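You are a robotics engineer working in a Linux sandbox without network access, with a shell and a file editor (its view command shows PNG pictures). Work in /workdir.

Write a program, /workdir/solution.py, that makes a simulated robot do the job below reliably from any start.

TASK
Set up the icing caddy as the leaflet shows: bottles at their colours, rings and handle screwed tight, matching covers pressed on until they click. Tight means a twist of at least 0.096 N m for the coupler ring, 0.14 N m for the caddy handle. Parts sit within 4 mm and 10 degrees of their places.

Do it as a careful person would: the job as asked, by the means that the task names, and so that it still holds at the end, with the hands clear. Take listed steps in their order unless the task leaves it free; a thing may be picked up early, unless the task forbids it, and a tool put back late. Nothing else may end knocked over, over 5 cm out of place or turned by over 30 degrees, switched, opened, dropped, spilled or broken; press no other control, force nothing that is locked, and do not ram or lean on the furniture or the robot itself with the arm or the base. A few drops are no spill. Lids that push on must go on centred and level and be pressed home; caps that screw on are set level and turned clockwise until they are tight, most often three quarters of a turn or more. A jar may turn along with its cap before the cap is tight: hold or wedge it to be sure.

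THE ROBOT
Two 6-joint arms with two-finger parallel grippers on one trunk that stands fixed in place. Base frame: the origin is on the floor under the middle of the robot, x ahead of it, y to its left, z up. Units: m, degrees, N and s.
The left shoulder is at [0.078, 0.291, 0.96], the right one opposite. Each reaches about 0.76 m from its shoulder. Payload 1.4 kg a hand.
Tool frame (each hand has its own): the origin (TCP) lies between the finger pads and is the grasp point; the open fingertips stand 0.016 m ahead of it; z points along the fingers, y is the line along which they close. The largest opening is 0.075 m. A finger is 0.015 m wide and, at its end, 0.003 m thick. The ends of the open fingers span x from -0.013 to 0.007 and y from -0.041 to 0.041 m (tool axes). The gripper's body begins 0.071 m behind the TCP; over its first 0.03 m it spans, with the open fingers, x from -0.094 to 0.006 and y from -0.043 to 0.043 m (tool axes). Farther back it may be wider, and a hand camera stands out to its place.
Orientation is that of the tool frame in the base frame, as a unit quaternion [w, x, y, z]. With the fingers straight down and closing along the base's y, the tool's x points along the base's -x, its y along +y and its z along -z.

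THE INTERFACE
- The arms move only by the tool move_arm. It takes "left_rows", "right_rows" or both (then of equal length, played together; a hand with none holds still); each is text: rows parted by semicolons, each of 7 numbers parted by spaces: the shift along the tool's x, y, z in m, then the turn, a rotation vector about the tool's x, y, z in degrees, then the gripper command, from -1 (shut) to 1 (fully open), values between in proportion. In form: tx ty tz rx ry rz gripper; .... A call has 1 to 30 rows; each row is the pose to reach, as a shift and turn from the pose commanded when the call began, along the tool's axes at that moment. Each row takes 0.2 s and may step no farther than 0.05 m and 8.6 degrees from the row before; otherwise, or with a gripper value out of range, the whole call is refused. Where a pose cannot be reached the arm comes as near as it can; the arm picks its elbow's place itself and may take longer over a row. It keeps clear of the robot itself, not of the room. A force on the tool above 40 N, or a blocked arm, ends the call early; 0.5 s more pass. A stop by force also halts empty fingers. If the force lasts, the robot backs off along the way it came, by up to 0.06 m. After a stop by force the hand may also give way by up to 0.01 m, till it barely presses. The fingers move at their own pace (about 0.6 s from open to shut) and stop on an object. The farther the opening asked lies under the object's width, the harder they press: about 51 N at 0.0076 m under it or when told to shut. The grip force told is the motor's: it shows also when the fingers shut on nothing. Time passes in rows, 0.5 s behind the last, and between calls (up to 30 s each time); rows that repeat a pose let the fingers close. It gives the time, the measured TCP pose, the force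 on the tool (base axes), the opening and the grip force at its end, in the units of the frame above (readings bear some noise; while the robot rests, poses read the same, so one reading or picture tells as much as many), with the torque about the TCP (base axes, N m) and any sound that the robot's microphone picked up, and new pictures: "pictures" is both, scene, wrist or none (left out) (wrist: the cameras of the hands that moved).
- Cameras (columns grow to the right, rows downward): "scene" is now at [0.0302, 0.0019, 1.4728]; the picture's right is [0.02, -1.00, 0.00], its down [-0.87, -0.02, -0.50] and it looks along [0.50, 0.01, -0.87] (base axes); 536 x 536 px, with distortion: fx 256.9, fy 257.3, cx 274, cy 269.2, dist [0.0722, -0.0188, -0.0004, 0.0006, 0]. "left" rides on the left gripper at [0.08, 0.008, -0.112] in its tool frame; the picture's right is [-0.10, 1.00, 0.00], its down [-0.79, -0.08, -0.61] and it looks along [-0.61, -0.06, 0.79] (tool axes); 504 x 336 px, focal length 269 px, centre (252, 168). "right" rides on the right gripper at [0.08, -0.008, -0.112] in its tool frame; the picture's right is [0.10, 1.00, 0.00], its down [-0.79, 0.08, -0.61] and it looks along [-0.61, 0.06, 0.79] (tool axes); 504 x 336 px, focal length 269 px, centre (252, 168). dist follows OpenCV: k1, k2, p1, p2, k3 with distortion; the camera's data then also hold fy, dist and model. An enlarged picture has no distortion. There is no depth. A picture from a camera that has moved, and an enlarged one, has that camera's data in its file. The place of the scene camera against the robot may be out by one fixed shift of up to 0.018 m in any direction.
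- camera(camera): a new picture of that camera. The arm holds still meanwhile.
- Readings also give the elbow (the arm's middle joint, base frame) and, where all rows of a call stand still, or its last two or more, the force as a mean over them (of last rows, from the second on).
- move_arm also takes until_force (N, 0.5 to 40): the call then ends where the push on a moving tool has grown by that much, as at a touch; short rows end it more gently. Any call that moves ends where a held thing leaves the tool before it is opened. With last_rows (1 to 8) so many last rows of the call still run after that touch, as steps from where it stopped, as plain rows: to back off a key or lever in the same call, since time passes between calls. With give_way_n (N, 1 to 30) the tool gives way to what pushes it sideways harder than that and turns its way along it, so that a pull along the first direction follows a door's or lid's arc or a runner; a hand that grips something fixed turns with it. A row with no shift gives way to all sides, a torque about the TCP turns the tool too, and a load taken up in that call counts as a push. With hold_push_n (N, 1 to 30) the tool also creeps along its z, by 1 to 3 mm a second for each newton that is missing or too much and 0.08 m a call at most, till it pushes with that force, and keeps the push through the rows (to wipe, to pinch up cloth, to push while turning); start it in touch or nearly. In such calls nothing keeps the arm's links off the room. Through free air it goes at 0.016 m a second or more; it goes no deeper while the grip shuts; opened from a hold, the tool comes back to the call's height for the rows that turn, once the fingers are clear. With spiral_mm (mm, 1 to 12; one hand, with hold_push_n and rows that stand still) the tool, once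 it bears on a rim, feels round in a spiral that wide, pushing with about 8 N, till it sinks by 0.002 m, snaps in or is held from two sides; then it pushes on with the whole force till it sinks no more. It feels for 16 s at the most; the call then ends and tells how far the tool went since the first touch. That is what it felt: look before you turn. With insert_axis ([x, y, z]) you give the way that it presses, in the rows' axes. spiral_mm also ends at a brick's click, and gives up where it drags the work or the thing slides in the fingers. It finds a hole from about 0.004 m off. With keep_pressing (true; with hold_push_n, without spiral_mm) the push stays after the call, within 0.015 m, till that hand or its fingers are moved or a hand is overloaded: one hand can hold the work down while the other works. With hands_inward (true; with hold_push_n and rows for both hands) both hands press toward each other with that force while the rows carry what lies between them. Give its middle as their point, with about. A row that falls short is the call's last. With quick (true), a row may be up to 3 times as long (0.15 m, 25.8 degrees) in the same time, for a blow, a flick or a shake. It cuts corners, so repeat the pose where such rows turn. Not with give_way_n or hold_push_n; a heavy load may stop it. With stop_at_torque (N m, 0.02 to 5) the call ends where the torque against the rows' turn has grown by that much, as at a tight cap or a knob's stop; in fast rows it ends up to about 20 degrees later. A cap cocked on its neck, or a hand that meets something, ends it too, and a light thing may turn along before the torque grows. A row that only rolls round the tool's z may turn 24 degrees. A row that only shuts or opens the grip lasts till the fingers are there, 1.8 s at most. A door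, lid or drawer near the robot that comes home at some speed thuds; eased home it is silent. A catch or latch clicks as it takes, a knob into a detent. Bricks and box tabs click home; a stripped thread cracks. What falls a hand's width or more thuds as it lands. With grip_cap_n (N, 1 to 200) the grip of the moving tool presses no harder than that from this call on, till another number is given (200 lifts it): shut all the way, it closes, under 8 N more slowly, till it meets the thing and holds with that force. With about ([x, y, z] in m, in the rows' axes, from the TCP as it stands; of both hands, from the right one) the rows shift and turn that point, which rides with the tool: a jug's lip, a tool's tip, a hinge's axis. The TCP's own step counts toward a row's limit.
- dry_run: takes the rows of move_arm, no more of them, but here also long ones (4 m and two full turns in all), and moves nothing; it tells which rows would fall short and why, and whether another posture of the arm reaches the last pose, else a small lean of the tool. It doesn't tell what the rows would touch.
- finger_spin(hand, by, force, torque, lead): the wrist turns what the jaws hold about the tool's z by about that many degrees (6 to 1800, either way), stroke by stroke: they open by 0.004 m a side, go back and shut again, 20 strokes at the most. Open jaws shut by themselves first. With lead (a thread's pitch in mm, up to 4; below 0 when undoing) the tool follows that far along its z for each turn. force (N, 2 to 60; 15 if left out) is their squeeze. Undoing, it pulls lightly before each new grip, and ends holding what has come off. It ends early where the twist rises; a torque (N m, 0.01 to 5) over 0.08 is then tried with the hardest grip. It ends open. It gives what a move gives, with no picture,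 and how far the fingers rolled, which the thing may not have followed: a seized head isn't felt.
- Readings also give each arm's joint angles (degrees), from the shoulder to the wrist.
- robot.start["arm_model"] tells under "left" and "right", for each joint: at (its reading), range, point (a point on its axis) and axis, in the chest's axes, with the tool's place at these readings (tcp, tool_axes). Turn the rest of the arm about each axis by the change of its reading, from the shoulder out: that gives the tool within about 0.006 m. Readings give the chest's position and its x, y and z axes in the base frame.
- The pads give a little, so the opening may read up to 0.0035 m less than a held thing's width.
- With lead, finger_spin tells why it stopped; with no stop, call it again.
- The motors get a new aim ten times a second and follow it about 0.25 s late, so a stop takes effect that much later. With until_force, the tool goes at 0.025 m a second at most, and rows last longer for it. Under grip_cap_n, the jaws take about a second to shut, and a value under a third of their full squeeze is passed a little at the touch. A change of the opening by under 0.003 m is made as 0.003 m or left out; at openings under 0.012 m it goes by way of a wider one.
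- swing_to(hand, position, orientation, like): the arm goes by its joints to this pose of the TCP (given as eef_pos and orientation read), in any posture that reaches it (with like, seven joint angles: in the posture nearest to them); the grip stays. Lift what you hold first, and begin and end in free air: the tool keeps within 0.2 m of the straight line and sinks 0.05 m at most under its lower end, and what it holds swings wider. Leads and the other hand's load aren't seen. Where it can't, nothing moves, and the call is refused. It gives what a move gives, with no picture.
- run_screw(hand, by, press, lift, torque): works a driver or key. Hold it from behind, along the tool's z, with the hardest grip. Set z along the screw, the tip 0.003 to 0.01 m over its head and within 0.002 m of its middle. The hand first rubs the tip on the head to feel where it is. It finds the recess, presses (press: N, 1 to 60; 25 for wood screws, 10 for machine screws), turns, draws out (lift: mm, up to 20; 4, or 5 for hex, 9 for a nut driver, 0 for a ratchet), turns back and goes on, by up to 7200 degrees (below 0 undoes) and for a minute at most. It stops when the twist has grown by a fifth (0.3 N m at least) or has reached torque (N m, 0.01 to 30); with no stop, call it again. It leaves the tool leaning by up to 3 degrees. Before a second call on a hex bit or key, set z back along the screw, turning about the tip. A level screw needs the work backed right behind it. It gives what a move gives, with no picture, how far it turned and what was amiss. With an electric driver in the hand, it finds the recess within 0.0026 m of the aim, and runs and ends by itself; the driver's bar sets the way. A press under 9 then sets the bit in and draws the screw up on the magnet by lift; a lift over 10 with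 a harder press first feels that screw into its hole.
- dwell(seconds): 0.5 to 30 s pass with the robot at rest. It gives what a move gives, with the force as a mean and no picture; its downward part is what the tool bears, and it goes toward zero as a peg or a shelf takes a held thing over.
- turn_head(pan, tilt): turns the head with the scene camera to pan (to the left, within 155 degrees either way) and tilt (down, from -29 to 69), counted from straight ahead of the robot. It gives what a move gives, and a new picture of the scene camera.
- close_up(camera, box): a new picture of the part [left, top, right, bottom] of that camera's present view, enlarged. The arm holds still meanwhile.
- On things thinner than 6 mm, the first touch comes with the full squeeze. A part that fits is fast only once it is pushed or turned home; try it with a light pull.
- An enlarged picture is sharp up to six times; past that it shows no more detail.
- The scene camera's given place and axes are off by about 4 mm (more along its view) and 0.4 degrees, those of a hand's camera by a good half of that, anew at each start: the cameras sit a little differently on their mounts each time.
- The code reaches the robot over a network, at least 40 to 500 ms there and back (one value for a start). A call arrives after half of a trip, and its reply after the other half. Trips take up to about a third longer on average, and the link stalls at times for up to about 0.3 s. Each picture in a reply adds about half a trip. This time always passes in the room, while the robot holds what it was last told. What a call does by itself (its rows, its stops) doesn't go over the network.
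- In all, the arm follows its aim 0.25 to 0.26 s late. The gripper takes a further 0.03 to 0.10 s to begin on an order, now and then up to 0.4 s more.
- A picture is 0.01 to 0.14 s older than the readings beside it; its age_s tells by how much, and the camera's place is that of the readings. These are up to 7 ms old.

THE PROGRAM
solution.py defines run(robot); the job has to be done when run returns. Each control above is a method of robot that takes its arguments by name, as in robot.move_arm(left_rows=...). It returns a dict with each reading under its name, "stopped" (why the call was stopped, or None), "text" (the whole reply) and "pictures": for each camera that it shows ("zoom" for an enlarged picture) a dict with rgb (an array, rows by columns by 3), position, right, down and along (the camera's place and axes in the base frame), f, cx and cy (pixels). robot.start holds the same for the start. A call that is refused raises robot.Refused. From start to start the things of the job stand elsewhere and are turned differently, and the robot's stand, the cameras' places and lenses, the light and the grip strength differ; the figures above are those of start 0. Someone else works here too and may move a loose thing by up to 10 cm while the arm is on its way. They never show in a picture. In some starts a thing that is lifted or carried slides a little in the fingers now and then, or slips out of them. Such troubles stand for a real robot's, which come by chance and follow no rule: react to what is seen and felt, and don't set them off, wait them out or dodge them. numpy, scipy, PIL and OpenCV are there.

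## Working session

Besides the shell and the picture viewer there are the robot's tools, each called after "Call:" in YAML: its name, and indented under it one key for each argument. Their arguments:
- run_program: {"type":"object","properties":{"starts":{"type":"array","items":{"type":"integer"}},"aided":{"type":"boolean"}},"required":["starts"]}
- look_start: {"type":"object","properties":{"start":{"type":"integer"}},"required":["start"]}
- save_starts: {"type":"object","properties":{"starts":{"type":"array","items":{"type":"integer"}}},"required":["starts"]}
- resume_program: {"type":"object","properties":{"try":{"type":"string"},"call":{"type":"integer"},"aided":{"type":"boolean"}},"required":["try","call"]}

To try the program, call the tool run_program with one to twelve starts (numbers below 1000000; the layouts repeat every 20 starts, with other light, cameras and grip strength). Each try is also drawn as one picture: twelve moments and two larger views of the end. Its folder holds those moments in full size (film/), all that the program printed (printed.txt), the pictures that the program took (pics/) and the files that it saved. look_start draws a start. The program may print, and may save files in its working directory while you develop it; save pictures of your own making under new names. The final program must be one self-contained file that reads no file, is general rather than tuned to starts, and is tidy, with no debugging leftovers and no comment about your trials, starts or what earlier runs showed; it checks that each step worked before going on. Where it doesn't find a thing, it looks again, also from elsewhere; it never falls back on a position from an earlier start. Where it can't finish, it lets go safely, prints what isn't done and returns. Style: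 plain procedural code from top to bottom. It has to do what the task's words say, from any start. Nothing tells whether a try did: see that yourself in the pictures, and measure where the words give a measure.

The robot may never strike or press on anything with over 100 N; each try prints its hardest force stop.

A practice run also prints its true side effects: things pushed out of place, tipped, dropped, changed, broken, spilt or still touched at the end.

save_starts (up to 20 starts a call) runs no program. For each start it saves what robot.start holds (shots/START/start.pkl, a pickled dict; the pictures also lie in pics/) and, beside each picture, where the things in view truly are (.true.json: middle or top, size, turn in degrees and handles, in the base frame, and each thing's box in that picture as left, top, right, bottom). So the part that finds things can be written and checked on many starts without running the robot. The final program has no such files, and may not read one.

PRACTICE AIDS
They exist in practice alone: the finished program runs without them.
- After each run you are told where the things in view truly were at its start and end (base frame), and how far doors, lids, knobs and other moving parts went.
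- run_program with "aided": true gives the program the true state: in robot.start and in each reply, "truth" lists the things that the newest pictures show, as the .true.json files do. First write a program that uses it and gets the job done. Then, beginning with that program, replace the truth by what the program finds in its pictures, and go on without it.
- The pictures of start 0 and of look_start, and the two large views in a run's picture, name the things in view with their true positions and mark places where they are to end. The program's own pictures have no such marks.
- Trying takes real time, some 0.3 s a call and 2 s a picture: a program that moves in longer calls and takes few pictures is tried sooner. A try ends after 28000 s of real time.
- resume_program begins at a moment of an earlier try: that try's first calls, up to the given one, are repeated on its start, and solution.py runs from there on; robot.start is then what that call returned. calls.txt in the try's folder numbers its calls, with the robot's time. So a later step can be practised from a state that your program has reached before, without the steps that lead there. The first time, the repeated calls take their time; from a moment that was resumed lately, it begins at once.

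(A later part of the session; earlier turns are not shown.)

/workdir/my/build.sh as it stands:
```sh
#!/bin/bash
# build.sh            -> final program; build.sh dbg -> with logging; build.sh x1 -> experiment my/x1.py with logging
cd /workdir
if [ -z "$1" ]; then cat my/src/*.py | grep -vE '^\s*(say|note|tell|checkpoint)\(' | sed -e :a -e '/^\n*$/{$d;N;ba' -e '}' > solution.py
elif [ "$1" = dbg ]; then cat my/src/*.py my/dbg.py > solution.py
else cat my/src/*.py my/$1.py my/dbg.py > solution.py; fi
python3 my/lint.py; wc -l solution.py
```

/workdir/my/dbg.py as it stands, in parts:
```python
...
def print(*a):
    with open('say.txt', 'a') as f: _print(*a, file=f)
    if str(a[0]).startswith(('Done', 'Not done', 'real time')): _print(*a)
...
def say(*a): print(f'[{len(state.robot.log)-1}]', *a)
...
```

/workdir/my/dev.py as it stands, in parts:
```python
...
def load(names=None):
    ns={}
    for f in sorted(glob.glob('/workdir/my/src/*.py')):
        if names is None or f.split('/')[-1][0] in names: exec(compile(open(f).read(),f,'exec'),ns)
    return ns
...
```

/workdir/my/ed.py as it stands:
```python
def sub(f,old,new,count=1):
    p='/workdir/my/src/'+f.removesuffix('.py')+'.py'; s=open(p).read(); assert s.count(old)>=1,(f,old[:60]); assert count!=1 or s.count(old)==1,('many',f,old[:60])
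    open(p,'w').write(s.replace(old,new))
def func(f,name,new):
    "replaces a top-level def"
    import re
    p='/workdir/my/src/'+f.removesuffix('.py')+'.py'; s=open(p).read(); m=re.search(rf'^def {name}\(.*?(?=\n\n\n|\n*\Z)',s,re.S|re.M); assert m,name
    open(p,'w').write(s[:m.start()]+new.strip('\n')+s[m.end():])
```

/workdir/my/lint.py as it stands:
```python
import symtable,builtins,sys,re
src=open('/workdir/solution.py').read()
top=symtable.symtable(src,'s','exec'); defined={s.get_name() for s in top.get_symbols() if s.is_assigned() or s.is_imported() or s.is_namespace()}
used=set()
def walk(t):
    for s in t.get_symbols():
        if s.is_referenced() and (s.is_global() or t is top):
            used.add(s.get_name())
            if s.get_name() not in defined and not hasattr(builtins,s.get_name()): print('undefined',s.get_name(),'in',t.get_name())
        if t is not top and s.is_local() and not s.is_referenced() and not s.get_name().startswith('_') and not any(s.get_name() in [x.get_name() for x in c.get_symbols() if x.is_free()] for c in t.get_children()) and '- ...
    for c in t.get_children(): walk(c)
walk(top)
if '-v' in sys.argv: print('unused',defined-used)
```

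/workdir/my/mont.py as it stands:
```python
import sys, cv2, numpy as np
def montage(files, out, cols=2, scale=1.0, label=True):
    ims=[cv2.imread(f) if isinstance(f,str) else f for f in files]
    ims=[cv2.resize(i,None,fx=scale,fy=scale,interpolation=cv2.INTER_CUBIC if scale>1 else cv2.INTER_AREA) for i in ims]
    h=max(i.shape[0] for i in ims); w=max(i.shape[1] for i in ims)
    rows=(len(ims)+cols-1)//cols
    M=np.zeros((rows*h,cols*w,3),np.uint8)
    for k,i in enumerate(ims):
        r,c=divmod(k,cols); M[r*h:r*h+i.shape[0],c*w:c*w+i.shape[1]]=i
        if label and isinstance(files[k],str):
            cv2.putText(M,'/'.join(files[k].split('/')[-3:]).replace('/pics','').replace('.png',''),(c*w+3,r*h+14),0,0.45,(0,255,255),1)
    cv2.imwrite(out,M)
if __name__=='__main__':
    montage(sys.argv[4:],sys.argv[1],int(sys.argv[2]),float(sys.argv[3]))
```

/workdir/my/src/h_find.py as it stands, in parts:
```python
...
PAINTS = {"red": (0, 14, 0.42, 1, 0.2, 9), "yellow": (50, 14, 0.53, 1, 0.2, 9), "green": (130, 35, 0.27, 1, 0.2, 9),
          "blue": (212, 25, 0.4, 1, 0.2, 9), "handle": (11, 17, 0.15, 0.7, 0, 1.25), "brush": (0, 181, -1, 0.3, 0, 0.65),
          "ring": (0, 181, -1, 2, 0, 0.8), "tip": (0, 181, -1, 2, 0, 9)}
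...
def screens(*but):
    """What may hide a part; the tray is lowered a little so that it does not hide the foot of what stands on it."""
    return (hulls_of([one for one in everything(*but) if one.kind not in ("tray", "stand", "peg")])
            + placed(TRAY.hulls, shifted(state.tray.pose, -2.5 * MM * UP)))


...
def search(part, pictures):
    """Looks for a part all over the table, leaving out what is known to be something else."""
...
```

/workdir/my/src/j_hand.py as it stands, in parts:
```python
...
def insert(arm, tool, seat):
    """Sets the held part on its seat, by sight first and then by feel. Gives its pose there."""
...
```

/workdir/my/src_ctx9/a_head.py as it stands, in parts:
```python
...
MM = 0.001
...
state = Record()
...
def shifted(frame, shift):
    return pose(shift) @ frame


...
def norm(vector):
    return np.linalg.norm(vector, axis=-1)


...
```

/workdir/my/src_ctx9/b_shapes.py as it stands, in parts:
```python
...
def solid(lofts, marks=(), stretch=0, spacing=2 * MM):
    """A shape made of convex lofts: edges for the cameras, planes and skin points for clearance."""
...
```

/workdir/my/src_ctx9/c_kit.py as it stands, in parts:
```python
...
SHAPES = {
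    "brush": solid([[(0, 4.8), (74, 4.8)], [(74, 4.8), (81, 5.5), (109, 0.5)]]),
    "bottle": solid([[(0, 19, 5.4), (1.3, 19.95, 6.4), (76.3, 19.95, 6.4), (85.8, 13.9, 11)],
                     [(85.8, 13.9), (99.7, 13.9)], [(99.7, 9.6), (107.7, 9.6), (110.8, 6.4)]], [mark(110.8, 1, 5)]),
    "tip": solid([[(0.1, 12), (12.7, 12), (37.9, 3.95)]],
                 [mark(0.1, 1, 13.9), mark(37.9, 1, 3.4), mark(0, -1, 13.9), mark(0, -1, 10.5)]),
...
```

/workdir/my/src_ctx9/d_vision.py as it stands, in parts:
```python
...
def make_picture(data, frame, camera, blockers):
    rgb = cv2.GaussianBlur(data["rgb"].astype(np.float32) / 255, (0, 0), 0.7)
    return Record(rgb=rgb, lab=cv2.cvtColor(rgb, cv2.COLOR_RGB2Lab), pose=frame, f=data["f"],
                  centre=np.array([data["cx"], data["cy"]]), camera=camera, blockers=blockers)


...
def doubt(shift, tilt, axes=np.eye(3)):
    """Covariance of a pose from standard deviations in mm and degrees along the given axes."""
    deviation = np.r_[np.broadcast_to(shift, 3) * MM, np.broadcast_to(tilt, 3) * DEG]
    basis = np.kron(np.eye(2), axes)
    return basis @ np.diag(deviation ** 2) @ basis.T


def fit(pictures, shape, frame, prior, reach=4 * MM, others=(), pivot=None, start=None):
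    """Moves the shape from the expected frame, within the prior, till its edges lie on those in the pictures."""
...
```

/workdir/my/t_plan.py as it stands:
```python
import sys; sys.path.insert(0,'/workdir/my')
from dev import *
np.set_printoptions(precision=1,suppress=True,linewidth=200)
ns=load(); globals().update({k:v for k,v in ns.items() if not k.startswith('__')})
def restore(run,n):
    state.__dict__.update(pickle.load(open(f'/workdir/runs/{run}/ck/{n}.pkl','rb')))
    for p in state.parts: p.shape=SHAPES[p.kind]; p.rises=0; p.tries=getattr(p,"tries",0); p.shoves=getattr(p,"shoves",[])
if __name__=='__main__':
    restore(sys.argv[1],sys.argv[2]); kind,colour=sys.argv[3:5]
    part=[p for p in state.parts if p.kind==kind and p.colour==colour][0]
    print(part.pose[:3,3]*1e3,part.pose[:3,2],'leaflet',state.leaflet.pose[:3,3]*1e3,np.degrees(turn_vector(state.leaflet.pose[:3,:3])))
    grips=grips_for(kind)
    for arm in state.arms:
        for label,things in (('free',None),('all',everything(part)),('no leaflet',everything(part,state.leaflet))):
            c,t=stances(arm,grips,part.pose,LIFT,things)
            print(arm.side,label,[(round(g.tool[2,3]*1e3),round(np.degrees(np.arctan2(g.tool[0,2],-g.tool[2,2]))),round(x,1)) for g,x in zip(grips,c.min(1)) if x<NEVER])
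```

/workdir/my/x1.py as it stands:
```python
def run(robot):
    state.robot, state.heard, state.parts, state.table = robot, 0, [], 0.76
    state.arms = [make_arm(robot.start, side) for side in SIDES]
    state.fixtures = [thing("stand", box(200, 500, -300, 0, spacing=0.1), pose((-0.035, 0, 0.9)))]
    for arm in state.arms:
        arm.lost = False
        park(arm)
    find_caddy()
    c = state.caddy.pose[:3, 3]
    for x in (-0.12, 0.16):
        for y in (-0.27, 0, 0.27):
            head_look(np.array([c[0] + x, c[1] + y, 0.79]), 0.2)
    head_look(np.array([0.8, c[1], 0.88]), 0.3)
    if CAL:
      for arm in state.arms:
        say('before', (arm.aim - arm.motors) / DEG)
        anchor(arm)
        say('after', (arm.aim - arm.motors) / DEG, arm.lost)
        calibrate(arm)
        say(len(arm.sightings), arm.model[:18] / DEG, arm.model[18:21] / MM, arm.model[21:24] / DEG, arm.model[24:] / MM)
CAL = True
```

```bash
cd /workdir && python3 - <<'E'
import sys; sys.path.insert(0,'my')
from ed import *
sub('h_find','"handle": (11, 17, 0.15, 0.7, 0, 1.25)','"handle": (8, 17, 0.15, 0.7, 0, 0.95)')
E
my/build.sh dbg
grep -n -B7 "did not get" runs/031_start17/say.txt | grep -vE "caddy|reach" | cut -c1-150 | head -50
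```

```text
undefined experiment in run
2098 solution.py
898-[1267] check handle 0.32 0.88
899-[1273] search handle 0.33 (array([0.42, 0.38, 0.78]), np.float64(0.0))
900-[1273] PLAN yellow cover right -90 13.8 2 [22. 74. 43. 11. 90. -2.] [ 14.  33. 111.  43.  92. -16.]
901-[1277]   part yellow cover 0.78 94 [-1.19  0.49 -3.61] [1.57 0.08 1.46]
903-[1281]   width 45.8 40.0
904:Setback: the fingers did not get the yellow cover.
--
907-[1288] check handle 0.31 0.88
908-[1294] search handle 0.38 (array([0.42, 0.38, 0.78]), np.float64(0.0))
909-[1294] PLAN yellow cover right -90 15.2 2 [22. 74. 43. 11. 90. -3.] [ 14.  33. 111.  43.  92. -16.]
910-[1298]   part yellow cover 0.77 91 [-1.02  0.76 -3.4 ] [1.9  0.12 1.62]
912-[1301]   width 46.5 40.0
913:Setback: the fingers did not get the yellow cover.
--
916-[1308] check handle 0.37 0.87
917-[1314] search handle 0.34 (array([0.42, 0.38, 0.78]), np.float64(0.0))
918-[1314] PLAN yellow cover right -90 16.4 2 [23. 74. 44. 11. 91. -3.] [ 14.  33. 111.  43.  92. -16.]
919-[1318]   part yellow cover 0.77 94 [-0.39 -0.1  -3.38] [2.29 0.17 1.94]
921-[1321]   width 46.2 40.0
922:Setback: the fingers did not get the yellow cover.
--
925-[1328] check handle 0.37 0.87
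926-[1334] search handle 0.35 (array([0.42, 0.38, 0.78]), np.float64(0.0))
927-[1334] PLAN yellow cover right -90 17.6 2 [23. 73. 46. 10. 91. -3.] [ 14.  33. 111.  43.  92. -16.]
928-[1338]   part yellow cover 0.77 96 [-0.79  0.78 -3.71] [2.31 0.18 2.05]
930-[1342]   width 46.5 40.0
931:Setback: the fingers did not get the yellow cover.
--
934-[1349] check handle 0.33 0.87
935-[1355] search handle 0.3 (array([0.42, 0.38, 0.78]), np.float64(0.0))
936-[1355] PLAN yellow cover right -90 19.8 2 [22. 74. 43. 11. 90. -4.] [ 14.  33. 111.  43.  92. -16.]
937-[1359]   part yellow cover 0.78 92 [-0.8   0.87 -3.75] [2.7  0.25 2.42]
939-[1362]   width 46.2 40.0
940:Setback: the fingers did not get the yellow cover.
--
943-[1369] check handle 0.31 0.86
944-[1375] search handle 0.34 (array([0.42, 0.38, 0.78]), np.float64(0.0))
945-[1375] PLAN yellow cover right -90 22.0 2 [22. 74. 43. 12. 88. -5.] [ 14.  33. 111.  43.  92. -16.]
946-[1379]   part yellow cover 0.76 92 [-1.16  0.45 -3.19] [1.42 0.15 1.39]
948-[1382]   width 46.5 40.0
949:Setback: the fingers did not get the yellow cover.
```

```bash
cd /workdir && for r in 34 5; do grep -n -B6 "did not get" runs/031_start$r/say.txt | grep -vE "caddy|reach" | cut -c1-150; done; grep -n -B3 -A1 "cannot be seen" runs/031_start38/say.txt | cut -c1-150
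```

```text
888-[1251] check yellow cover 0.15 0.23
889-[1258] search yellow cover 0.16 (array([ 0.61, -0.17,  0.79]), np.float64(88.0))
890-[1258] PLAN red cover right 180 12.8 2 [  1.  62.  63.   9.  77. -16.] [-19.  27. 118.  33.  90. -19.]
891-[1262]   part red cover 0.75 116 [ 1.17 -1.2  -2.22] [ 0.45  0.41 -0.09]
893-[1265]   width 46.8 40.0
894:Setback: the fingers did not get the red cover.
--
897-[1272] check yellow cover 0.15 0.23
898-[1279] search yellow cover 0.16 (array([ 0.61, -0.17,  0.79]), np.float64(88.0))
899-[1279] PLAN red cover right 180 14.3 2 [  0.  63.  62.  10.  77. -15.] [-19.  27. 118.  33.  90. -19.]
900-[1283]   part red cover 0.75 109 [ 0.63 -1.24 -1.37] [ 0.37  0.32 -0.38]
902-[1286]   width 46.8 40.0
903:Setback: the fingers did not get the red cover.
860-=== CHECKPOINT 1215 handle None t 2408
862-[1219] PLAN handle left 60 8.5 1 [-24.  26. 141.  15.  57.  83.] [39. 23. 99. -4. 85. -3.]
863-[1223]   part handle 0.65 120 [-3.11 -0.75 -1.9 ] [-0.01  0.01  0.28]
865-[1227]   width 33.8 30.6
866:Setback: the fingers did not get the handle.
867-=== CHECKPOINT 1227 handle None t 2438
869-[1233] PLAN handle left 60 10.0 1 [-23.  26. 140.  15.  57.  83.] [39. 23. 99. -4. 85. -3.]
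870-[1237]   part handle 0.64 120 [-3.81 -1.69 -1.54] [-0.24 -0.22 -0.28]
872-[1239]   width 33.8 30.6
873:Setback: the fingers did not get the handle.
977-[1353]   lower 0.0 2 [-6.9   6.74 -7.67]
978-[1354]   caddy 0.7 260 [-0.    0.02  0.  ] 0.02
979-[1354]   foot 0.35 108 [-2.23  7.98  4.2 ] [-0.87  0.34 -0.  ] [ 1.46  0.92 -0.  ]
980:Setback: the handle's foot cannot be seen.
981-=== CHECKPOINT 1354 handle None t 2947
--
995-[1389]   lower 8.0 0.6 [-1.76  0.4   9.01]
996-[1390]   caddy 0.71 277 [-0.    0.04  0.  ] -0.0
997-[1390]   foot 0.34 148 [-4.66  2.24 14.2 ] [-19.23   0.8   -0.  ] [-0.93  0.28  0.  ]
998:Setback: the handle's foot cannot be seen.
999-=== CHECKPOINT 1390 handle None t 3055
--
1013-[1423]   lower 8.0 0.6 [0.14 1.09 9.8 ]
1014-[1424]   caddy 0.7 276 [ 0.01 -0.    0.  ] -0.01
1015-[1424]   foot 0.31 128 [-5.11  4.15 14.2 ] [-11.33  -2.09  -0.  ] [ 0.44  0.09 -0.  ]
1016:Setback: the handle's foot cannot be seen.
1017-=== CHECKPOINT 1424 handle None t 3156
```

```bash
cd /workdir && grep -hE "width .* 40.0" runs/03[01]_*/say.txt | awk '{print $3}' | sort -n | tr '\n' ' '; echo; sed -n 950,975p runs/031_start17/say.txt | grep -vE "caddy|reach" | cut -c1-150; sed -n 904,925p runs/031_start34/say.txt | grep -vE "caddy|reach" | cut -c1-150;  sed -n 962,1045p runs/031_start38/say.txt | grep -vE "caddy|reach" | cut -c1-150
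```

```text
39.1 39.2 39.2 39.2 39.3 39.3 39.3 39.4 39.4 39.5 39.5 39.5 45.8 46.2 46.2 46.5 46.5 46.5 46.8 46.8 
=== CHECKPOINT 1382 cover yellow t 2887
[1389] check handle 0.3 0.86
[1395] search handle 0.31 (array([0.42, 0.38, 0.78]), np.float64(0.0))
[1395] PLAN yellow cover right -90 19.7 2 [ 25.  79.  33.  19. 105.  12.] [ 14.  33. 111.  43.  92. -16.]
[1399]   part yellow cover 0.79 69 [-1.04 -0.97 -2.57] [0.36 0.04 0.49]
[1403]   width 39.3 40.0
[1407]   held 0.8 43 1 [-6.05  0.44 -1.46] [ -0.31 -27.85   0.25]
[1411]   put [-2.88 -0.4  -1.37]
=== CHECKPOINT 1415 cover yellow t 2969
[1420] check handle 0.32 0.86
[1426] search handle 0.33 (array([0.42, 0.38, 0.78]), np.float64(0.0))
[1426] PLAN yellow cover right 60 4.6 1 [-11.  43. 107.  51.  69.  46.] [ 34.  28. 103. -12.  81.  -6.]
[1430]   part yellow cover 0.82 74 [-5.77 -0.48 -1.51] [0.82 0.47 0.43]
[1432]   width 29.9 31.0
[1436]   held 0.83 54 1 [0.02 0.52 1.02] [-0.22  0.42  0.26]
[1436]   seat 0.7 70 [ 0.72  0.56 -0.34]
[1440]   held 0.83 53 1 [ 0.03 -0.02  0.03] [-0.01  0.42  0.01]
[1440]   seat 0.67 77 [-0.16 -1.11  0.76]
[1443]   lower 25.7 0 [-0.46 -0.28 25.52]
=== CHECKPOINT 1286 cover red t 2600
[1293] check yellow cover 0.15 0.23
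[1300] search yellow cover 0.16 (array([ 0.61, -0.17,  0.79]), np.float64(88.0))
[1300] PLAN red cover right 130 13.2 2 [  6.  67.  52.  24. 114.  52.] [ 18.  25. 122.  22. 129.  74.]
[1304]   part red cover 0.78 120 [-0.06 -1.53 -1.02] [ 0.28  0.24 -0.11]
[1307]   width 29.9 31.0
[1311]   held 0.75 107 1 [1.1  0.57 0.44] [-0.21 -0.74 -0.12]
[1313]   put [ 0.64  0.06 -0.77]
=== CHECKPOINT 1317 cover red t 2668
[1321] check yellow cover 0.15 0.23
[1329] search yellow cover 0.16 (array([ 0.61, -0.17,  0.79]), np.float64(88.0))
[1329] PLAN red cover right 60 4.5 1 [-10.  53.  82.  64.  67.  45.] [ 31.  21. 113. -16.  91.   0.]
[1333]   part red cover 0.84 71 [-0.83 -0.61  1.24] [ 0.66  0.38 -0.13]
[1336]   width 29.9 31.0
[1340]   held 0.83 52 1 [-1.07  0.44  0.71] [-0.05  0.13  0.02]
[1340]   seat 0.66 60 [ 1.56  0.08 -0.72]
[1340]   lower 16.0 0 [-3.1   4.88 12.25]
[1341]   lower 16.0 0 [-1.29  1.5  13.49]
[1342]   lower 8.0 0.6 [-5.43  4.14  1.42]
[1343]   lower 0.0 2 [-6.91  5.7  -7.66]
[1344]   foot 0.46 120 [-0.77 -5.14  4.2 ] [-0.38 -5.59  0.  ] [ 0.08  1.81 -0.  ]
[1345]   lower 16.0 0 [-0.95  1.23 12.87]
[1346]   lower 16.0 0 [-0.38  0.82 16.32]
[1347]   lower 8.0 0.6 [-4.08  4.9   2.55]
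[1348]   lower 0.0 2 [-6.06  5.27 -7.33]
[1349]   foot 0.35 136 [ 0.29 -4.86  4.2 ] [ 0.26 -8.16  0.  ] [ 0.12  1.81 -0.  ]
[1350]   lower 16.0 0 [-1.88  1.54 14.22]
[1351]   lower 16.0 0 [-1.05  0.32 16.85]
[1352]   lower 8.0 0.6 [-4.52  3.77  2.98]
[1353]   lower 0.0 2 [-6.9   6.74 -7.67]
[1354]   foot 0.35 108 [-2.23  7.98  4.2 ] [-0.87  0.34 -0.  ] [ 1.46  0.92 -0.  ]
Setback: the handle's foot cannot be seen.
=== CHECKPOINT 1354 handle None t 2947
[1359]   held 0.71 109 1 [-1.16  0.12 -0.95] [-0.3  -2.68  0.75]
[1362]   put [ 0.89 -0.65  2.27]
[1370] PLAN handle right 60 4.4 1 [39. 64. 57. 67. 65. 32.] [ 20.   0. 128.  -9.  82.  -5.]
[1374]   part handle 0.61 122 [ 4.64  2.86 -2.91] [ 0.04  4.84 -0.17]
[1378]   width 30.7 30.6
[1382]   held 0.66 110 1 [ 2.53  0.58 -1.8 ] [-0.3  -1.    0.32]
[1387]   foot 0.43 146 [-16.55  -2.16  26.16] [-16.34  -1.07  -0.  ] [-1.7   0.66  0.  ]
[1388]   lower 16.0 0 [-0.83  1.55 16.72]
[1389]   lower 8.0 0.6 [-1.76  0.4   9.01]
[1390]   foot 0.34 148 [-4.66  2.24 14.2 ] [-19.23   0.8   -0.  ] [-0.93  0.28  0.  ]
Setback: the handle's foot cannot be seen.
=== CHECKPOINT 1390 handle None t 3055
[1395]   held 0.75 114 1 [ 0.99 -0.06 -1.24] [ 0.22  1.21 -0.35]
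[1398]   put [0.36 1.74 4.37]
[1406] PLAN handle right 60 6.2 1 [-22.  38. 113.  49.  73.  35.] [ 20.  -1. 129.  -9.  81.  -5.]
[1410]   part handle 0.69 113 [-2.99  0.46  1.12] [-1.42 -0.85 -0.3 ]
[1413]   width 30.4 30.6
[1417]   held 0.61 110 1 [ 1.2   0.58 -0.45] [-0.13 -1.16  0.13]
[1421]   foot 0.46 131 [-7.5  -5.3  26.76] [-6.09 -5.15  0.  ] [-1.68  0.97  0.  ]
[1422]   lower 16.0 0 [-1.77 -1.83 15.9 ]
[1423]   lower 8.0 0.6 [0.14 1.09 9.8 ]
[1424]   foot 0.31 128 [-5.11  4.15 14.2 ] [-11.33  -2.09  -0.  ] [ 0.44  0.09 -0.  ]
Setback: the handle's foot cannot be seen.
=== CHECKPOINT 1424 handle None t 3156
[1429]   held 0.77 113 1 [ 0.44 -0.04 -0.98] [ 0.2   3.28 -0.44]
[1431]   put [-0.52  0.94  3.79]
[1439] PLAN handle right 60 7.7 1 [-22.  38. 113.  49.  73.  35.] [ 20.  -1. 129.  -9.  81.  -5.]
[1443]   part handle 0.68 114 [-2.93  0.2   1.36] [-1.63 -0.96 -0.29]
[1446]   width 30.5 30.6
[1450]   held 0.61 113 1 [ 1.24  0.68 -0.87] [-0.43  0.53  0.55]
[1455]   foot 0.75 127 [-2.81 -2.25 28.19] [-1.62 -2.87  0.  ] [-2.24  0.64  0.  ]
[1456]   lower 16.0 0 [-1.45 -0.74 15.86]
[1457]   lower 8.0 0.6 [-4.65 -2.54  5.57]
[1458]   lower 0.0 2 [-4.7  -5.04 -0.91]
[1459]   foot 0.65 123 [-0.47 -0.12  4.2 ] [2.7  2.15 0.  ] [-0.13  0.82  0.  ]
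[1462]   seat 0.0 0 [0. 0. 0.]
[1462]   sits right 0.67 110 [-0.88 -0.61  0.91] 0.7
[1462]    TRUTH [] believed [ 479. -117.  888.]
=== CHECKPOINT 1462 handle None t 3266
[1462] SCREW handle right 30 165
[1465]   part handle 0.74 157 [-0.58 -0.78  1.85] [0.32 0.01 0.  ]
[1467]   width 30.7 30.6
[1468]    twist 9 0.05 [-0.43  0.36]
[1469]    twist -5 0.05 [-0.56  0.72]
[1470]    twist -19 0.03 [-0.54  1.46]
```

```bash
cd /workdir && ls runs/031_start38/dbg/*foot.jpg; d=runs/031_start38/dbg; python3 my/mont.py tmp/m.png 3 0.6 $(ls $d/*foot.jpg | head -1) $d/1344_foot.jpg $d/1387_foot.jpg $d/1390_foot.jpg $d/1421_foot.jpg $d/1455_foot.jpg; sed -n 948,962p runs/031_start38/say.txt | cut -c1-150
```

```text
runs/031_start38/dbg/1323_foot.jpg
runs/031_start38/dbg/1326_foot.jpg
runs/031_start38/dbg/1330_foot.jpg
runs/031_start38/dbg/1334_foot.jpg
runs/031_start38/dbg/1339_foot.jpg
runs/031_start38/dbg/1344_foot.jpg
runs/031_start38/dbg/1349_foot.jpg
runs/031_start38/dbg/1354_foot.jpg
runs/031_start38/dbg/1387_foot.jpg
runs/031_start38/dbg/1390_foot.jpg
runs/031_start38/dbg/1421_foot.jpg
runs/031_start38/dbg/1424_foot.jpg
runs/031_start38/dbg/1455_foot.jpg
runs/031_start38/dbg/1459_foot.jpg
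[1329]   lower 8.0 0.6 [-1.73  1.29  7.82]
[1330]   caddy 0.72 259 [ 0.01 -0.01  0.  ] -0.01
[1330]   foot 0.66 121 [-3.06  3.76 14.2 ] [-1.77  1.69  0.  ] [ 1.61 -0.32  0.  ]
[1331]   lower 16.0 0 [-2.88  1.57 15.73]
[1332]   lower 16.0 0 [ 0.58  1.24 17.76]
[1333]   lower 8.0 0.6 [-2.66  1.17  8.06]
[1334]   caddy 0.73 261 [-0.01  0.    0.  ] 0.01
[1334]   foot 0.67 121 [-2.47  4.27 14.2 ] [-2.26  4.83  0.  ] [ 2.39  0.23 -0.  ]
[1335]   lower 16.0 0 [-2.24  2.24 13.57]
[1336]   lower 16.0 0 [-1.69  2.54 14.84]
[1337]   lower 8.0 0.6 [-2.99  3.68  3.93]
[1338]   lower 0.0 2 [-8.22  7.52 -4.08]
[1339]   caddy 0.71 253 [-0.01 -0.09  0.  ] -0.03
[1339]   foot 0.63 121 [-4.    1.29  4.2 ] [-0.1  -2.01  0.  ] [ 0.74  2.09 -0.  ]
[1340]   lower 16.0 0 [-3.1   4.88 12.25]
```

View /workdir/tmp/m.png

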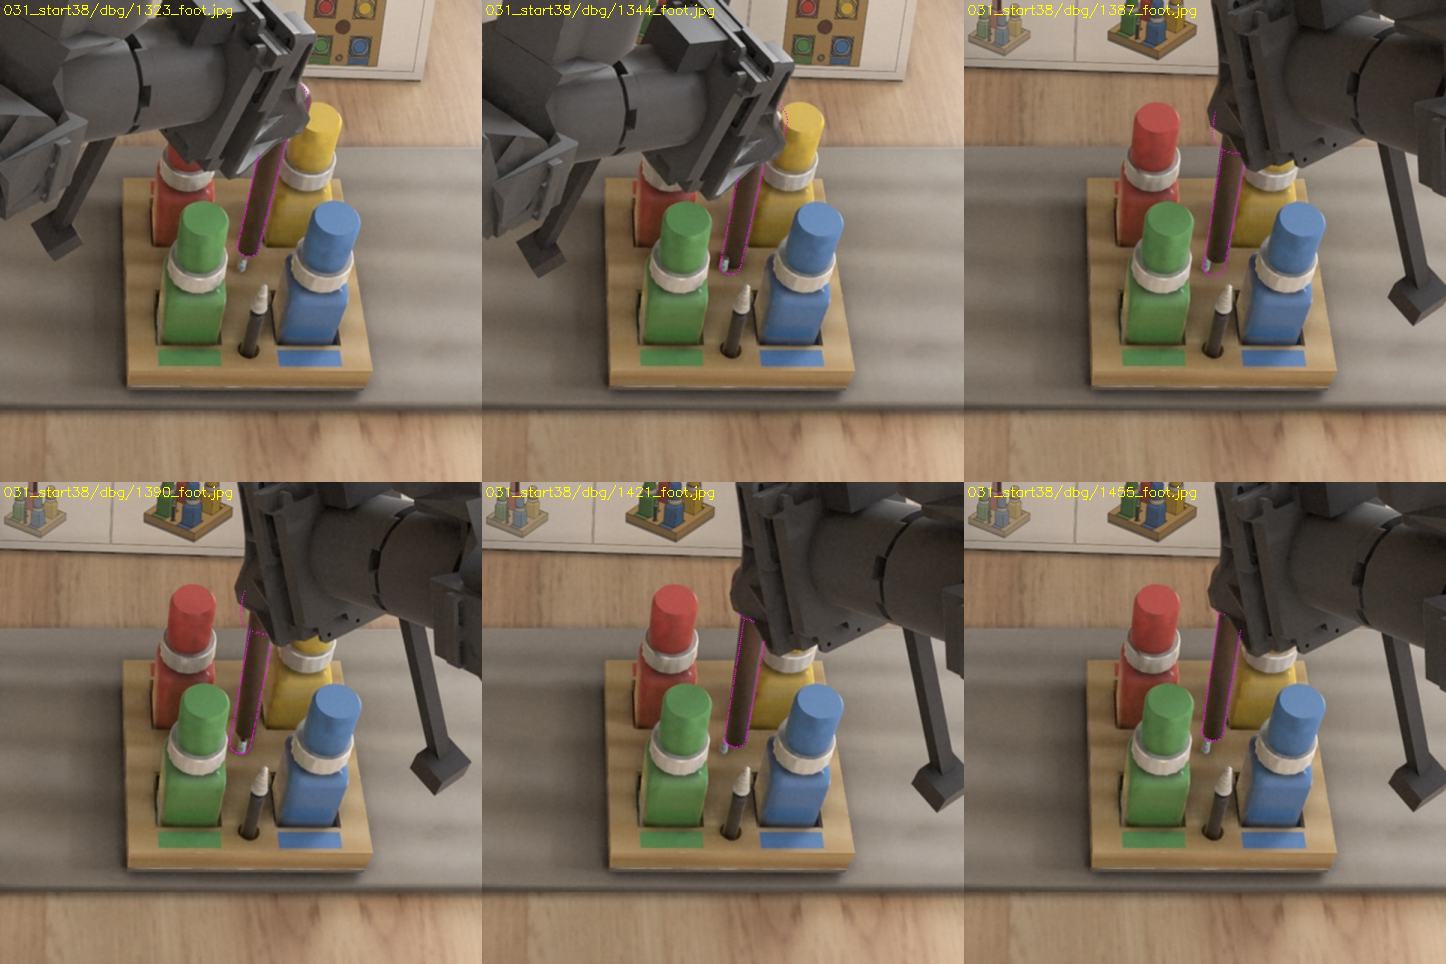

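```bash
cd /workdir && cat my/lite.py | head -20; cat > tmp/t_foot.py <<'E'
import sys; sys.path.insert(0,'/workdir/my')
from t_plan import *
import glob,os,re
out=[]
for run in sorted(os.path.basename(r) for r in glob.glob('/workdir/runs/03[01]*')):
    fs=sorted(glob.glob(f'/workdir/runs/{run}/dbg/*foot.pkl'))
    if not fs: continue
    L=pickle.load(open(f'/workdir/runs/{run}/log.pkl','rb')); txt=open(f'/workdir/runs/{run}/say.txt').read()
    for f in fs:
        n=int(os.path.basename(f)[:4]); ck=max(k for k in (int(x[:-4]) for x in os.listdir(f'/workdir/runs/{run}/ck')) if k<n)
        m=re.search(rf'\[{n}\]   foot ([\d.]+) \d+ \[(.*?)\] \[(.*?)\]',txt); a,b=(np.array(m[k].split(),float) for k in (2,3))
        out.append((run,n,ck,L[n][2]['pictures']['zoom'],pickle.load(open(f,'rb')),float(m[1]),a,b))
    del L
pickle.dump(out,open('/workdir/tmp/feet.pkl','wb')); print(len(out))
E
python3 tmp/t_foot.py; cat > tmp/t_foot2.py <<'E'
import sys; sys.path.insert(0,'/workdir/my')
from t_plan import *
shape=SHAPES['handle']; stem=solid([[(0,7.45),(90,7.45)]]); stem.edges=stem.edges[stem.edges[:,2]<.089]
for run,n,ck,d,(P,blockers,(F,)),sup,a,b in pickle.load(open('/workdir/tmp/feet.pkl','rb')):
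    restore(run,ck); [p for p in state.parts if p.kind=='handle'][0].pose=None
    d=dict(d); d['rgb']=cv2.imdecode(d['rgb'],1); pic=make_picture(d,P,'scene',blockers); frame=shifted(F,-b*MM); others=screens(); stud=F[:3,3]-a*MM
    res=[]; t=time.time()
    for sh in (shape,stem):
        fits=[fit([pic],sh,frame,doubt([8,8,.05],.7),3*MM,others,frame[:3,3],shifted(frame,s*MM)) for s in np.mgrid[-12:13:6,-10:11:5,0:1].reshape(3,-1).T]
        f=max(fits,key=lambda o:o.support); rival=max((o.support for o in fits if norm(o.pivot-f.pivot)>2*MM),default=0)
        res.append(f'{f.support:.2f} {(f.pivot-stud)[:2]*1e3} rival {rival:.2f}')
    print(run[2:],n,sup,a[:2],'|',*res,sep=' ',flush=True)
print(time.time()-t)
E
python3 tmp/t_foot2.py
```

```text
import pickle,os,re,numpy as np
def lite(run):
    p=f'/workdir/runs/{run}/lite.pkl'
    if not os.path.exists(p):
        L=pickle.load(open(f'/workdir/runs/{run}/log.pkl','rb'))
        for n,k,r in L:
            for v in r.get('pictures',{}).values(): v['rgb']=None
        pickle.dump(L,open(p,'wb'))
    return pickle.load(open(p,'rb'))
def lines(run): return open(f'/workdir/runs/{run}/say.txt').read().split('\n')
def nums(s): return np.array([float(x) for x in re.findall(r'-?\d+\.?\d*(?:e-?\d+)?',s)])
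72
0_start11 1415 0.71 [-1.4  1.9] | 0.71 [-1.3  2. ] rival 0.61 0.69 [-1.3  2. ] rival 0.53
0_start11 1419 0.61 [-3.4  0.5] | 0.68 [-0.3 -0.1] rival 0.64 0.64 [-0.4  0.1] rival 0.59
0_start11 1423 0.74 [4.7 0.4] | 0.74 [4.7 0.5] rival 0.64 0.71 [4.7 0.4] rival 0.58
0_start11 1428 0.68 [-0.5  0.1] | 0.68 [-0.5  0.1] rival 0.64 0.65 [-0.5  0.1] rival 0.61
0_start13 1293 0.65 [ 3.1 -5. ] | 0.65 [ 3.1 -5. ] rival 0.62 0.64 [ 3.1 -5.1] rival 0.60
0_start13 1297 0.64 [-0.5  0.2] | 0.64 [-0.4  0.2] rival 0.58 0.63 [-0.4  0.2] rival 0.59
0_start19 1216 0.65 [ 3.1 -4.5] | 0.65 [ 3.1 -4.5] rival 0.61 0.65 [ 3.1 -4.5] rival 0.56
0_start19 1219 0.71 [-3.4  3. ] | 0.71 [-3.3  3. ] rival 0.67 0.71 [-3.3  3. ] rival 0.67
0_start19 1223 0.67 [-2.4  0.7] | 0.67 [-2.4  0.6] rival 0.60 0.67 [-2.4  0.6] rival 0.57
0_start19 1228 0.64 [ 9.5 14.5] | 0.65 [ 9.5 14.5] rival 0.64 0.65 [ 9.5 14.5] rival 0.64
0_start19 1232 0.68 [-3.6 -1.9] | 0.68 [-3.6 -1.9] rival 0.60 0.68 [-3.6 -1.9] rival 0.60
0_start19 1237 0.66 [-0.6  0.3] | 0.66 [-0.5  0.2] rival 0.64 0.66 [-0.5  0.2] rival 0.64
0_start26 1536 0.67 [ 0.4 -1.1] | 0.67 [ 0.4 -1.1] rival 0.59 0.71 [ 0.4 -1.2] rival 0.63
0_start26 1540 0.64 [-0.9  0.5] | 0.64 [-0.9  0.5] rival 0.60 0.67 [-0.7  0.2] rival 0.64
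0_start27 1211 0.68 [ 3.1 -2.4] | 0.69 [ 3.1 -2.4] rival 0.65 0.70 [ 3.1 -2.5] rival 0.64
0_start27 1215 0.65 [-0.5  0.2] | 0.65 [-0.5  0.2] rival 0.63 0.66 [-0.5  0.1] rival 0.63
0_start29 1194 0.7 [ 1.2 -2.8] | 0.70 [ 1.2 -2.8] rival 0.63 0.74 [ 1.1 -2.9] rival 0.65
0_start29 1197 0.67 [-4.7  1.1] | 0.68 [-4.7  1.2] rival 0.61 0.74 [-4.7  1. ] rival 0.64
0_start29 1202 0.65 [-3.8  0.4] | 0.65 [-0.4  0.1] rival 0.65 0.70 [-0.4 -0. ] rival 0.64
0_start29 1207 0.39 [ 3.5 -5.9] | 0.61 [-1.8 -6.6] rival 0.53 0.59 [ 5.8 -6.8] rival 0.56
0_start29 1212 0.39 [-10.1  14.4] | 0.41 [ 3.2 13.6] rival 0.39 0.42 [-9.6 -4.3] rival 0.41
0_start29 1217 0.41 [ 5.9 -9.1] | 0.39 [-1.7 -6.1] rival 0.38 0.41 [ 8.6 -7.3] rival 0.39
0_start29 1222 0.41 [ 3.5 13.8] | 0.41 [ 3.2 13.5] rival 0.39 0.47 [-11.8  10.8] rival 0.44
0_start29 1227 0.45 [ 5.1 -9.1] | 0.39 [ 0.2 -7.6] rival 0.38 0.52 [ 4.9 -8.3] rival 0.42
0_start29 1232 0.63 [ 7.7 -9.4] | 0.63 [ 7.7 -9.8] rival 0.59 0.68 [ 7.7 -9.8] rival 0.57
0_start29 1236 0.33 [-3.1  1.4] | 0.48 [-10.5   0.1] rival 0.44 0.66 [ 0.1 -0. ] rival 0.52
0_start29 1267 0.75 [-0.3 -2. ] | 0.75 [-0.3 -2. ] rival 0.66 0.74 [-0.3 -2. ] rival 0.64
0_start29 1271 0.65 [-3.6  0.3] | 0.70 [-0.3 -0.1] rival 0.65 0.70 [-0.3 -0.1] rival 0.65
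0_start29 1275 0.73 [ 3.8 -0.6] | 0.73 [ 3.8 -0.6] rival 0.65 0.73 [ 3.8 -0.6] rival 0.64
0_start29 1280 0.66 [-3.5  0.2] | 0.70 [-0.3 -0. ] rival 0.66 0.70 [-0.3  0. ] rival 0.66
0_start29 1284 0.74 [ 4.7 -0.5] | 0.74 [ 4.7 -0.5] rival 0.65 0.73 [ 4.7 -0.5] rival 0.64
0_start29 1288 0.73 [-2.9  2.1] | 0.73 [-2.9  2.1] rival 0.63 0.73 [-2.9  2.1] rival 0.66
0_start29 1292 0.75 [-6.2  3. ] | 0.75 [-6.2  3. ] rival 0.70 0.75 [-6.2  3. ] rival 0.67
0_start29 1296 0.63 [1.8 2.1] | 0.74 [-4.1  2.9] rival 0.65 0.74 [-4.1  2.9] rival 0.65
0_start29 1301 0.75 [-2.6 -0.2] | 0.75 [-2.6 -0.1] rival 0.64 0.74 [-2.6 -0.1] rival 0.61
0_start29 1305 0.62 [-3.7  0.4] | 0.69 [-0.4  0.1] rival 0.66 0.69 [-0.4  0.1] rival 0.65
0_start29 1309 0.71 [ 6.5 -2. ] | 0.71 [ 6.5 -2. ] rival 0.61 0.71 [ 6.5 -2. ] rival 0.61
0_start29 1314 0.7 [-0.3  0.1] | 0.70 [-0.3  0.1] rival 0.64 0.70 [-0.3  0.1] rival 0.64
1_start1 1229 0.71 [ 3.4 -3.3] | 0.71 [ 3.4 -3.3] rival 0.65 0.72 [ 3.4 -3.3] rival 0.63
1_start1 1233 0.7 [-0.5  0.3] | 0.70 [-0.5  0.3] rival 0.67 0.70 [-0.5  0.3] rival 0.65
1_start16 1254 0.72 [ 2.2 -2. ] | 0.72 [ 2.2 -2.1] rival 0.66 0.72 [ 2.2 -2.1] rival 0.66
1_start16 1258 0.61 [-2.9  0.4] | 0.66 [-0.3  0. ] rival 0.61 0.66 [-0.3  0. ] rival 0.61
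1_start17 1478 0.65 [ 2.4 -3.3] | 0.66 [ 2.4 -3.4] rival 0.59 0.64 [ 2.4 -3.3] rival 0.55
1_start17 1481 0.66 [-3.4  0. ] | 0.66 [-3.4 -0.1] rival 0.61 0.66 [-3.4 -0.1] rival 0.59
1_start17 1485 0.66 [ 4.9 -2.5] | 0.65 [ 4.9 -2.6] rival 0.60 0.64 [ 4.9 -2.6] rival 0.57
1_start17 1490 0.65 [-0.4  0.4] | 0.65 [-0.4  0.4] rival 0.60 0.63 [-0.4  0.3] rival 0.56
1_start22 1223 0.65 [-2.5  0. ] | 0.66 [-2.6  0.1] rival 0.56 0.63 [-2.6  0. ] rival 0.52
1_start22 1227 0.56 [-0.7  0.3] | 0.56 [-0.2  0. ] rival 0.52 0.54 [-0.2  0.1] rival 0.52
1_start28 1220 0.62 [ 3.4 -6.4] | 0.61 [ 3.4 -6.5] rival 0.58 0.63 [ 3.4 -6.5] rival 0.56
1_start28 1224 0.66 [-0.2  0.3] | 0.68 [ 4.5 14.9] rival 0.67 0.68 [ 4.5 14.9] rival 0.67
1_start32 1430 0.66 [-0.1 -2.6] | 0.69 [ 1.8 12.2] rival 0.68 0.68 [ 1.8 12.2] rival 0.67
1_start32 1434 0.64 [-0.5  0.1] | 0.64 [-0.5  0.2] rival 0.60 0.63 [-0.5  0.2] rival 0.58
1_start34 1526 0.73 [5.9 3.7] | 0.73 [5.9 3.7] rival 0.67 0.71 [5.9 3.8] rival 0.62
1_start34 1530 0.72 [-0.5  0.1] | 0.72 [-0.5  0.1] rival 0.69 0.70 [-0.4  0.1] rival 0.67
1_start38 1323 0.66 [ 1.2 -2.7] | 0.67 [ 1.3 -2.6] rival 0.62 0.70 [ 1.2 -2.7] rival 0.64
1_start38 1326 0.64 [-3.2  2.9] | 0.71 [ 4.9 16.2] rival 0.66 0.74 [ 4.4 16.3] rival 0.67
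1_start38 1330 0.66 [-3.1  3.8] | 0.69 [ 8.5 16. ] rival 0.63 0.74 [ 7.9 16.1] rival 0.71
1_start38 1334 0.67 [-2.5  4.3] | 0.68 [-2.5  4.4] rival 0.65 0.71 [-2.5  4.4] rival 0.66
1_start38 1339 0.63 [-4.   1.3] | 0.67 [ 6.7 13.5] rival 0.66 0.69 [ 3.6 14.3] rival 0.69
1_start38 1344 0.46 [-0.8 -5.1] | 0.57 [2.5 8. ] rival 0.55 0.56 [ 3.9 -7.1] rival 0.53
1_start38 1349 0.35 [ 0.3 -4.9] | 0.52 [ 9.7 -8.2] rival 0.48 0.56 [ 9.5 -8.2] rival 0.48
1_start38 1354 0.35 [-2.2  8. ] | 0.40 [ 2.5 21.8] rival 0.37 0.41 [ 2.3 21.8] rival 0.36
1_start38 1387 0.43 [-16.6  -2.2] | 0.70 [-5.5 -5.4] rival 0.63 0.67 [-5.5 -5.2] rival 0.59
1_start38 1390 0.34 [-4.7  2.2] | 0.72 [ 8.6 -2.7] rival 0.66 0.70 [ 8.6 -2.8] rival 0.62
1_start38 1421 0.46 [-7.5 -5.3] | 0.71 [-7.6 -5.6] rival 0.63 0.62 [-7.6 -5.5] rival 0.61
1_start38 1424 0.31 [-5.1  4.2] | 0.36 [-2.7 -0.4] rival 0.33 0.39 [-2.6 -0.2] rival 0.35
1_start38 1455 0.75 [-2.8 -2.2] | 0.76 [-2.8 -2.3] rival 0.66 0.76 [-2.8 -2.3] rival 0.65
1_start38 1459 0.65 [-0.5 -0.1] | 0.65 [-0.4 -0. ] rival 0.64 0.64 [-0.4 -0. ] rival 0.63
1_start4 1278 0.72 [ 3.4 -3.1] | 0.72 [ 3.4 -3.1] rival 0.62 0.72 [ 3.4 -3.1] rival 0.60
1_start4 1282 0.69 [-0.4  0.2] | 0.69 [-0.4  0.2] rival 0.62 0.69 [-0.4  0.2] rival 0.62
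1_start5 1286 0.72 [0.5 1.6] | 0.72 [0.5 1.6] rival 0.62 0.70 [0.5 1.6] rival 0.56
1_start5 1290 0.65 [-0.5  0. ] | 0.66 [-0.4 -0. ] rival 0.66 0.62 [-0.5  0. ] rival 0.61
1.3257339000701904
```

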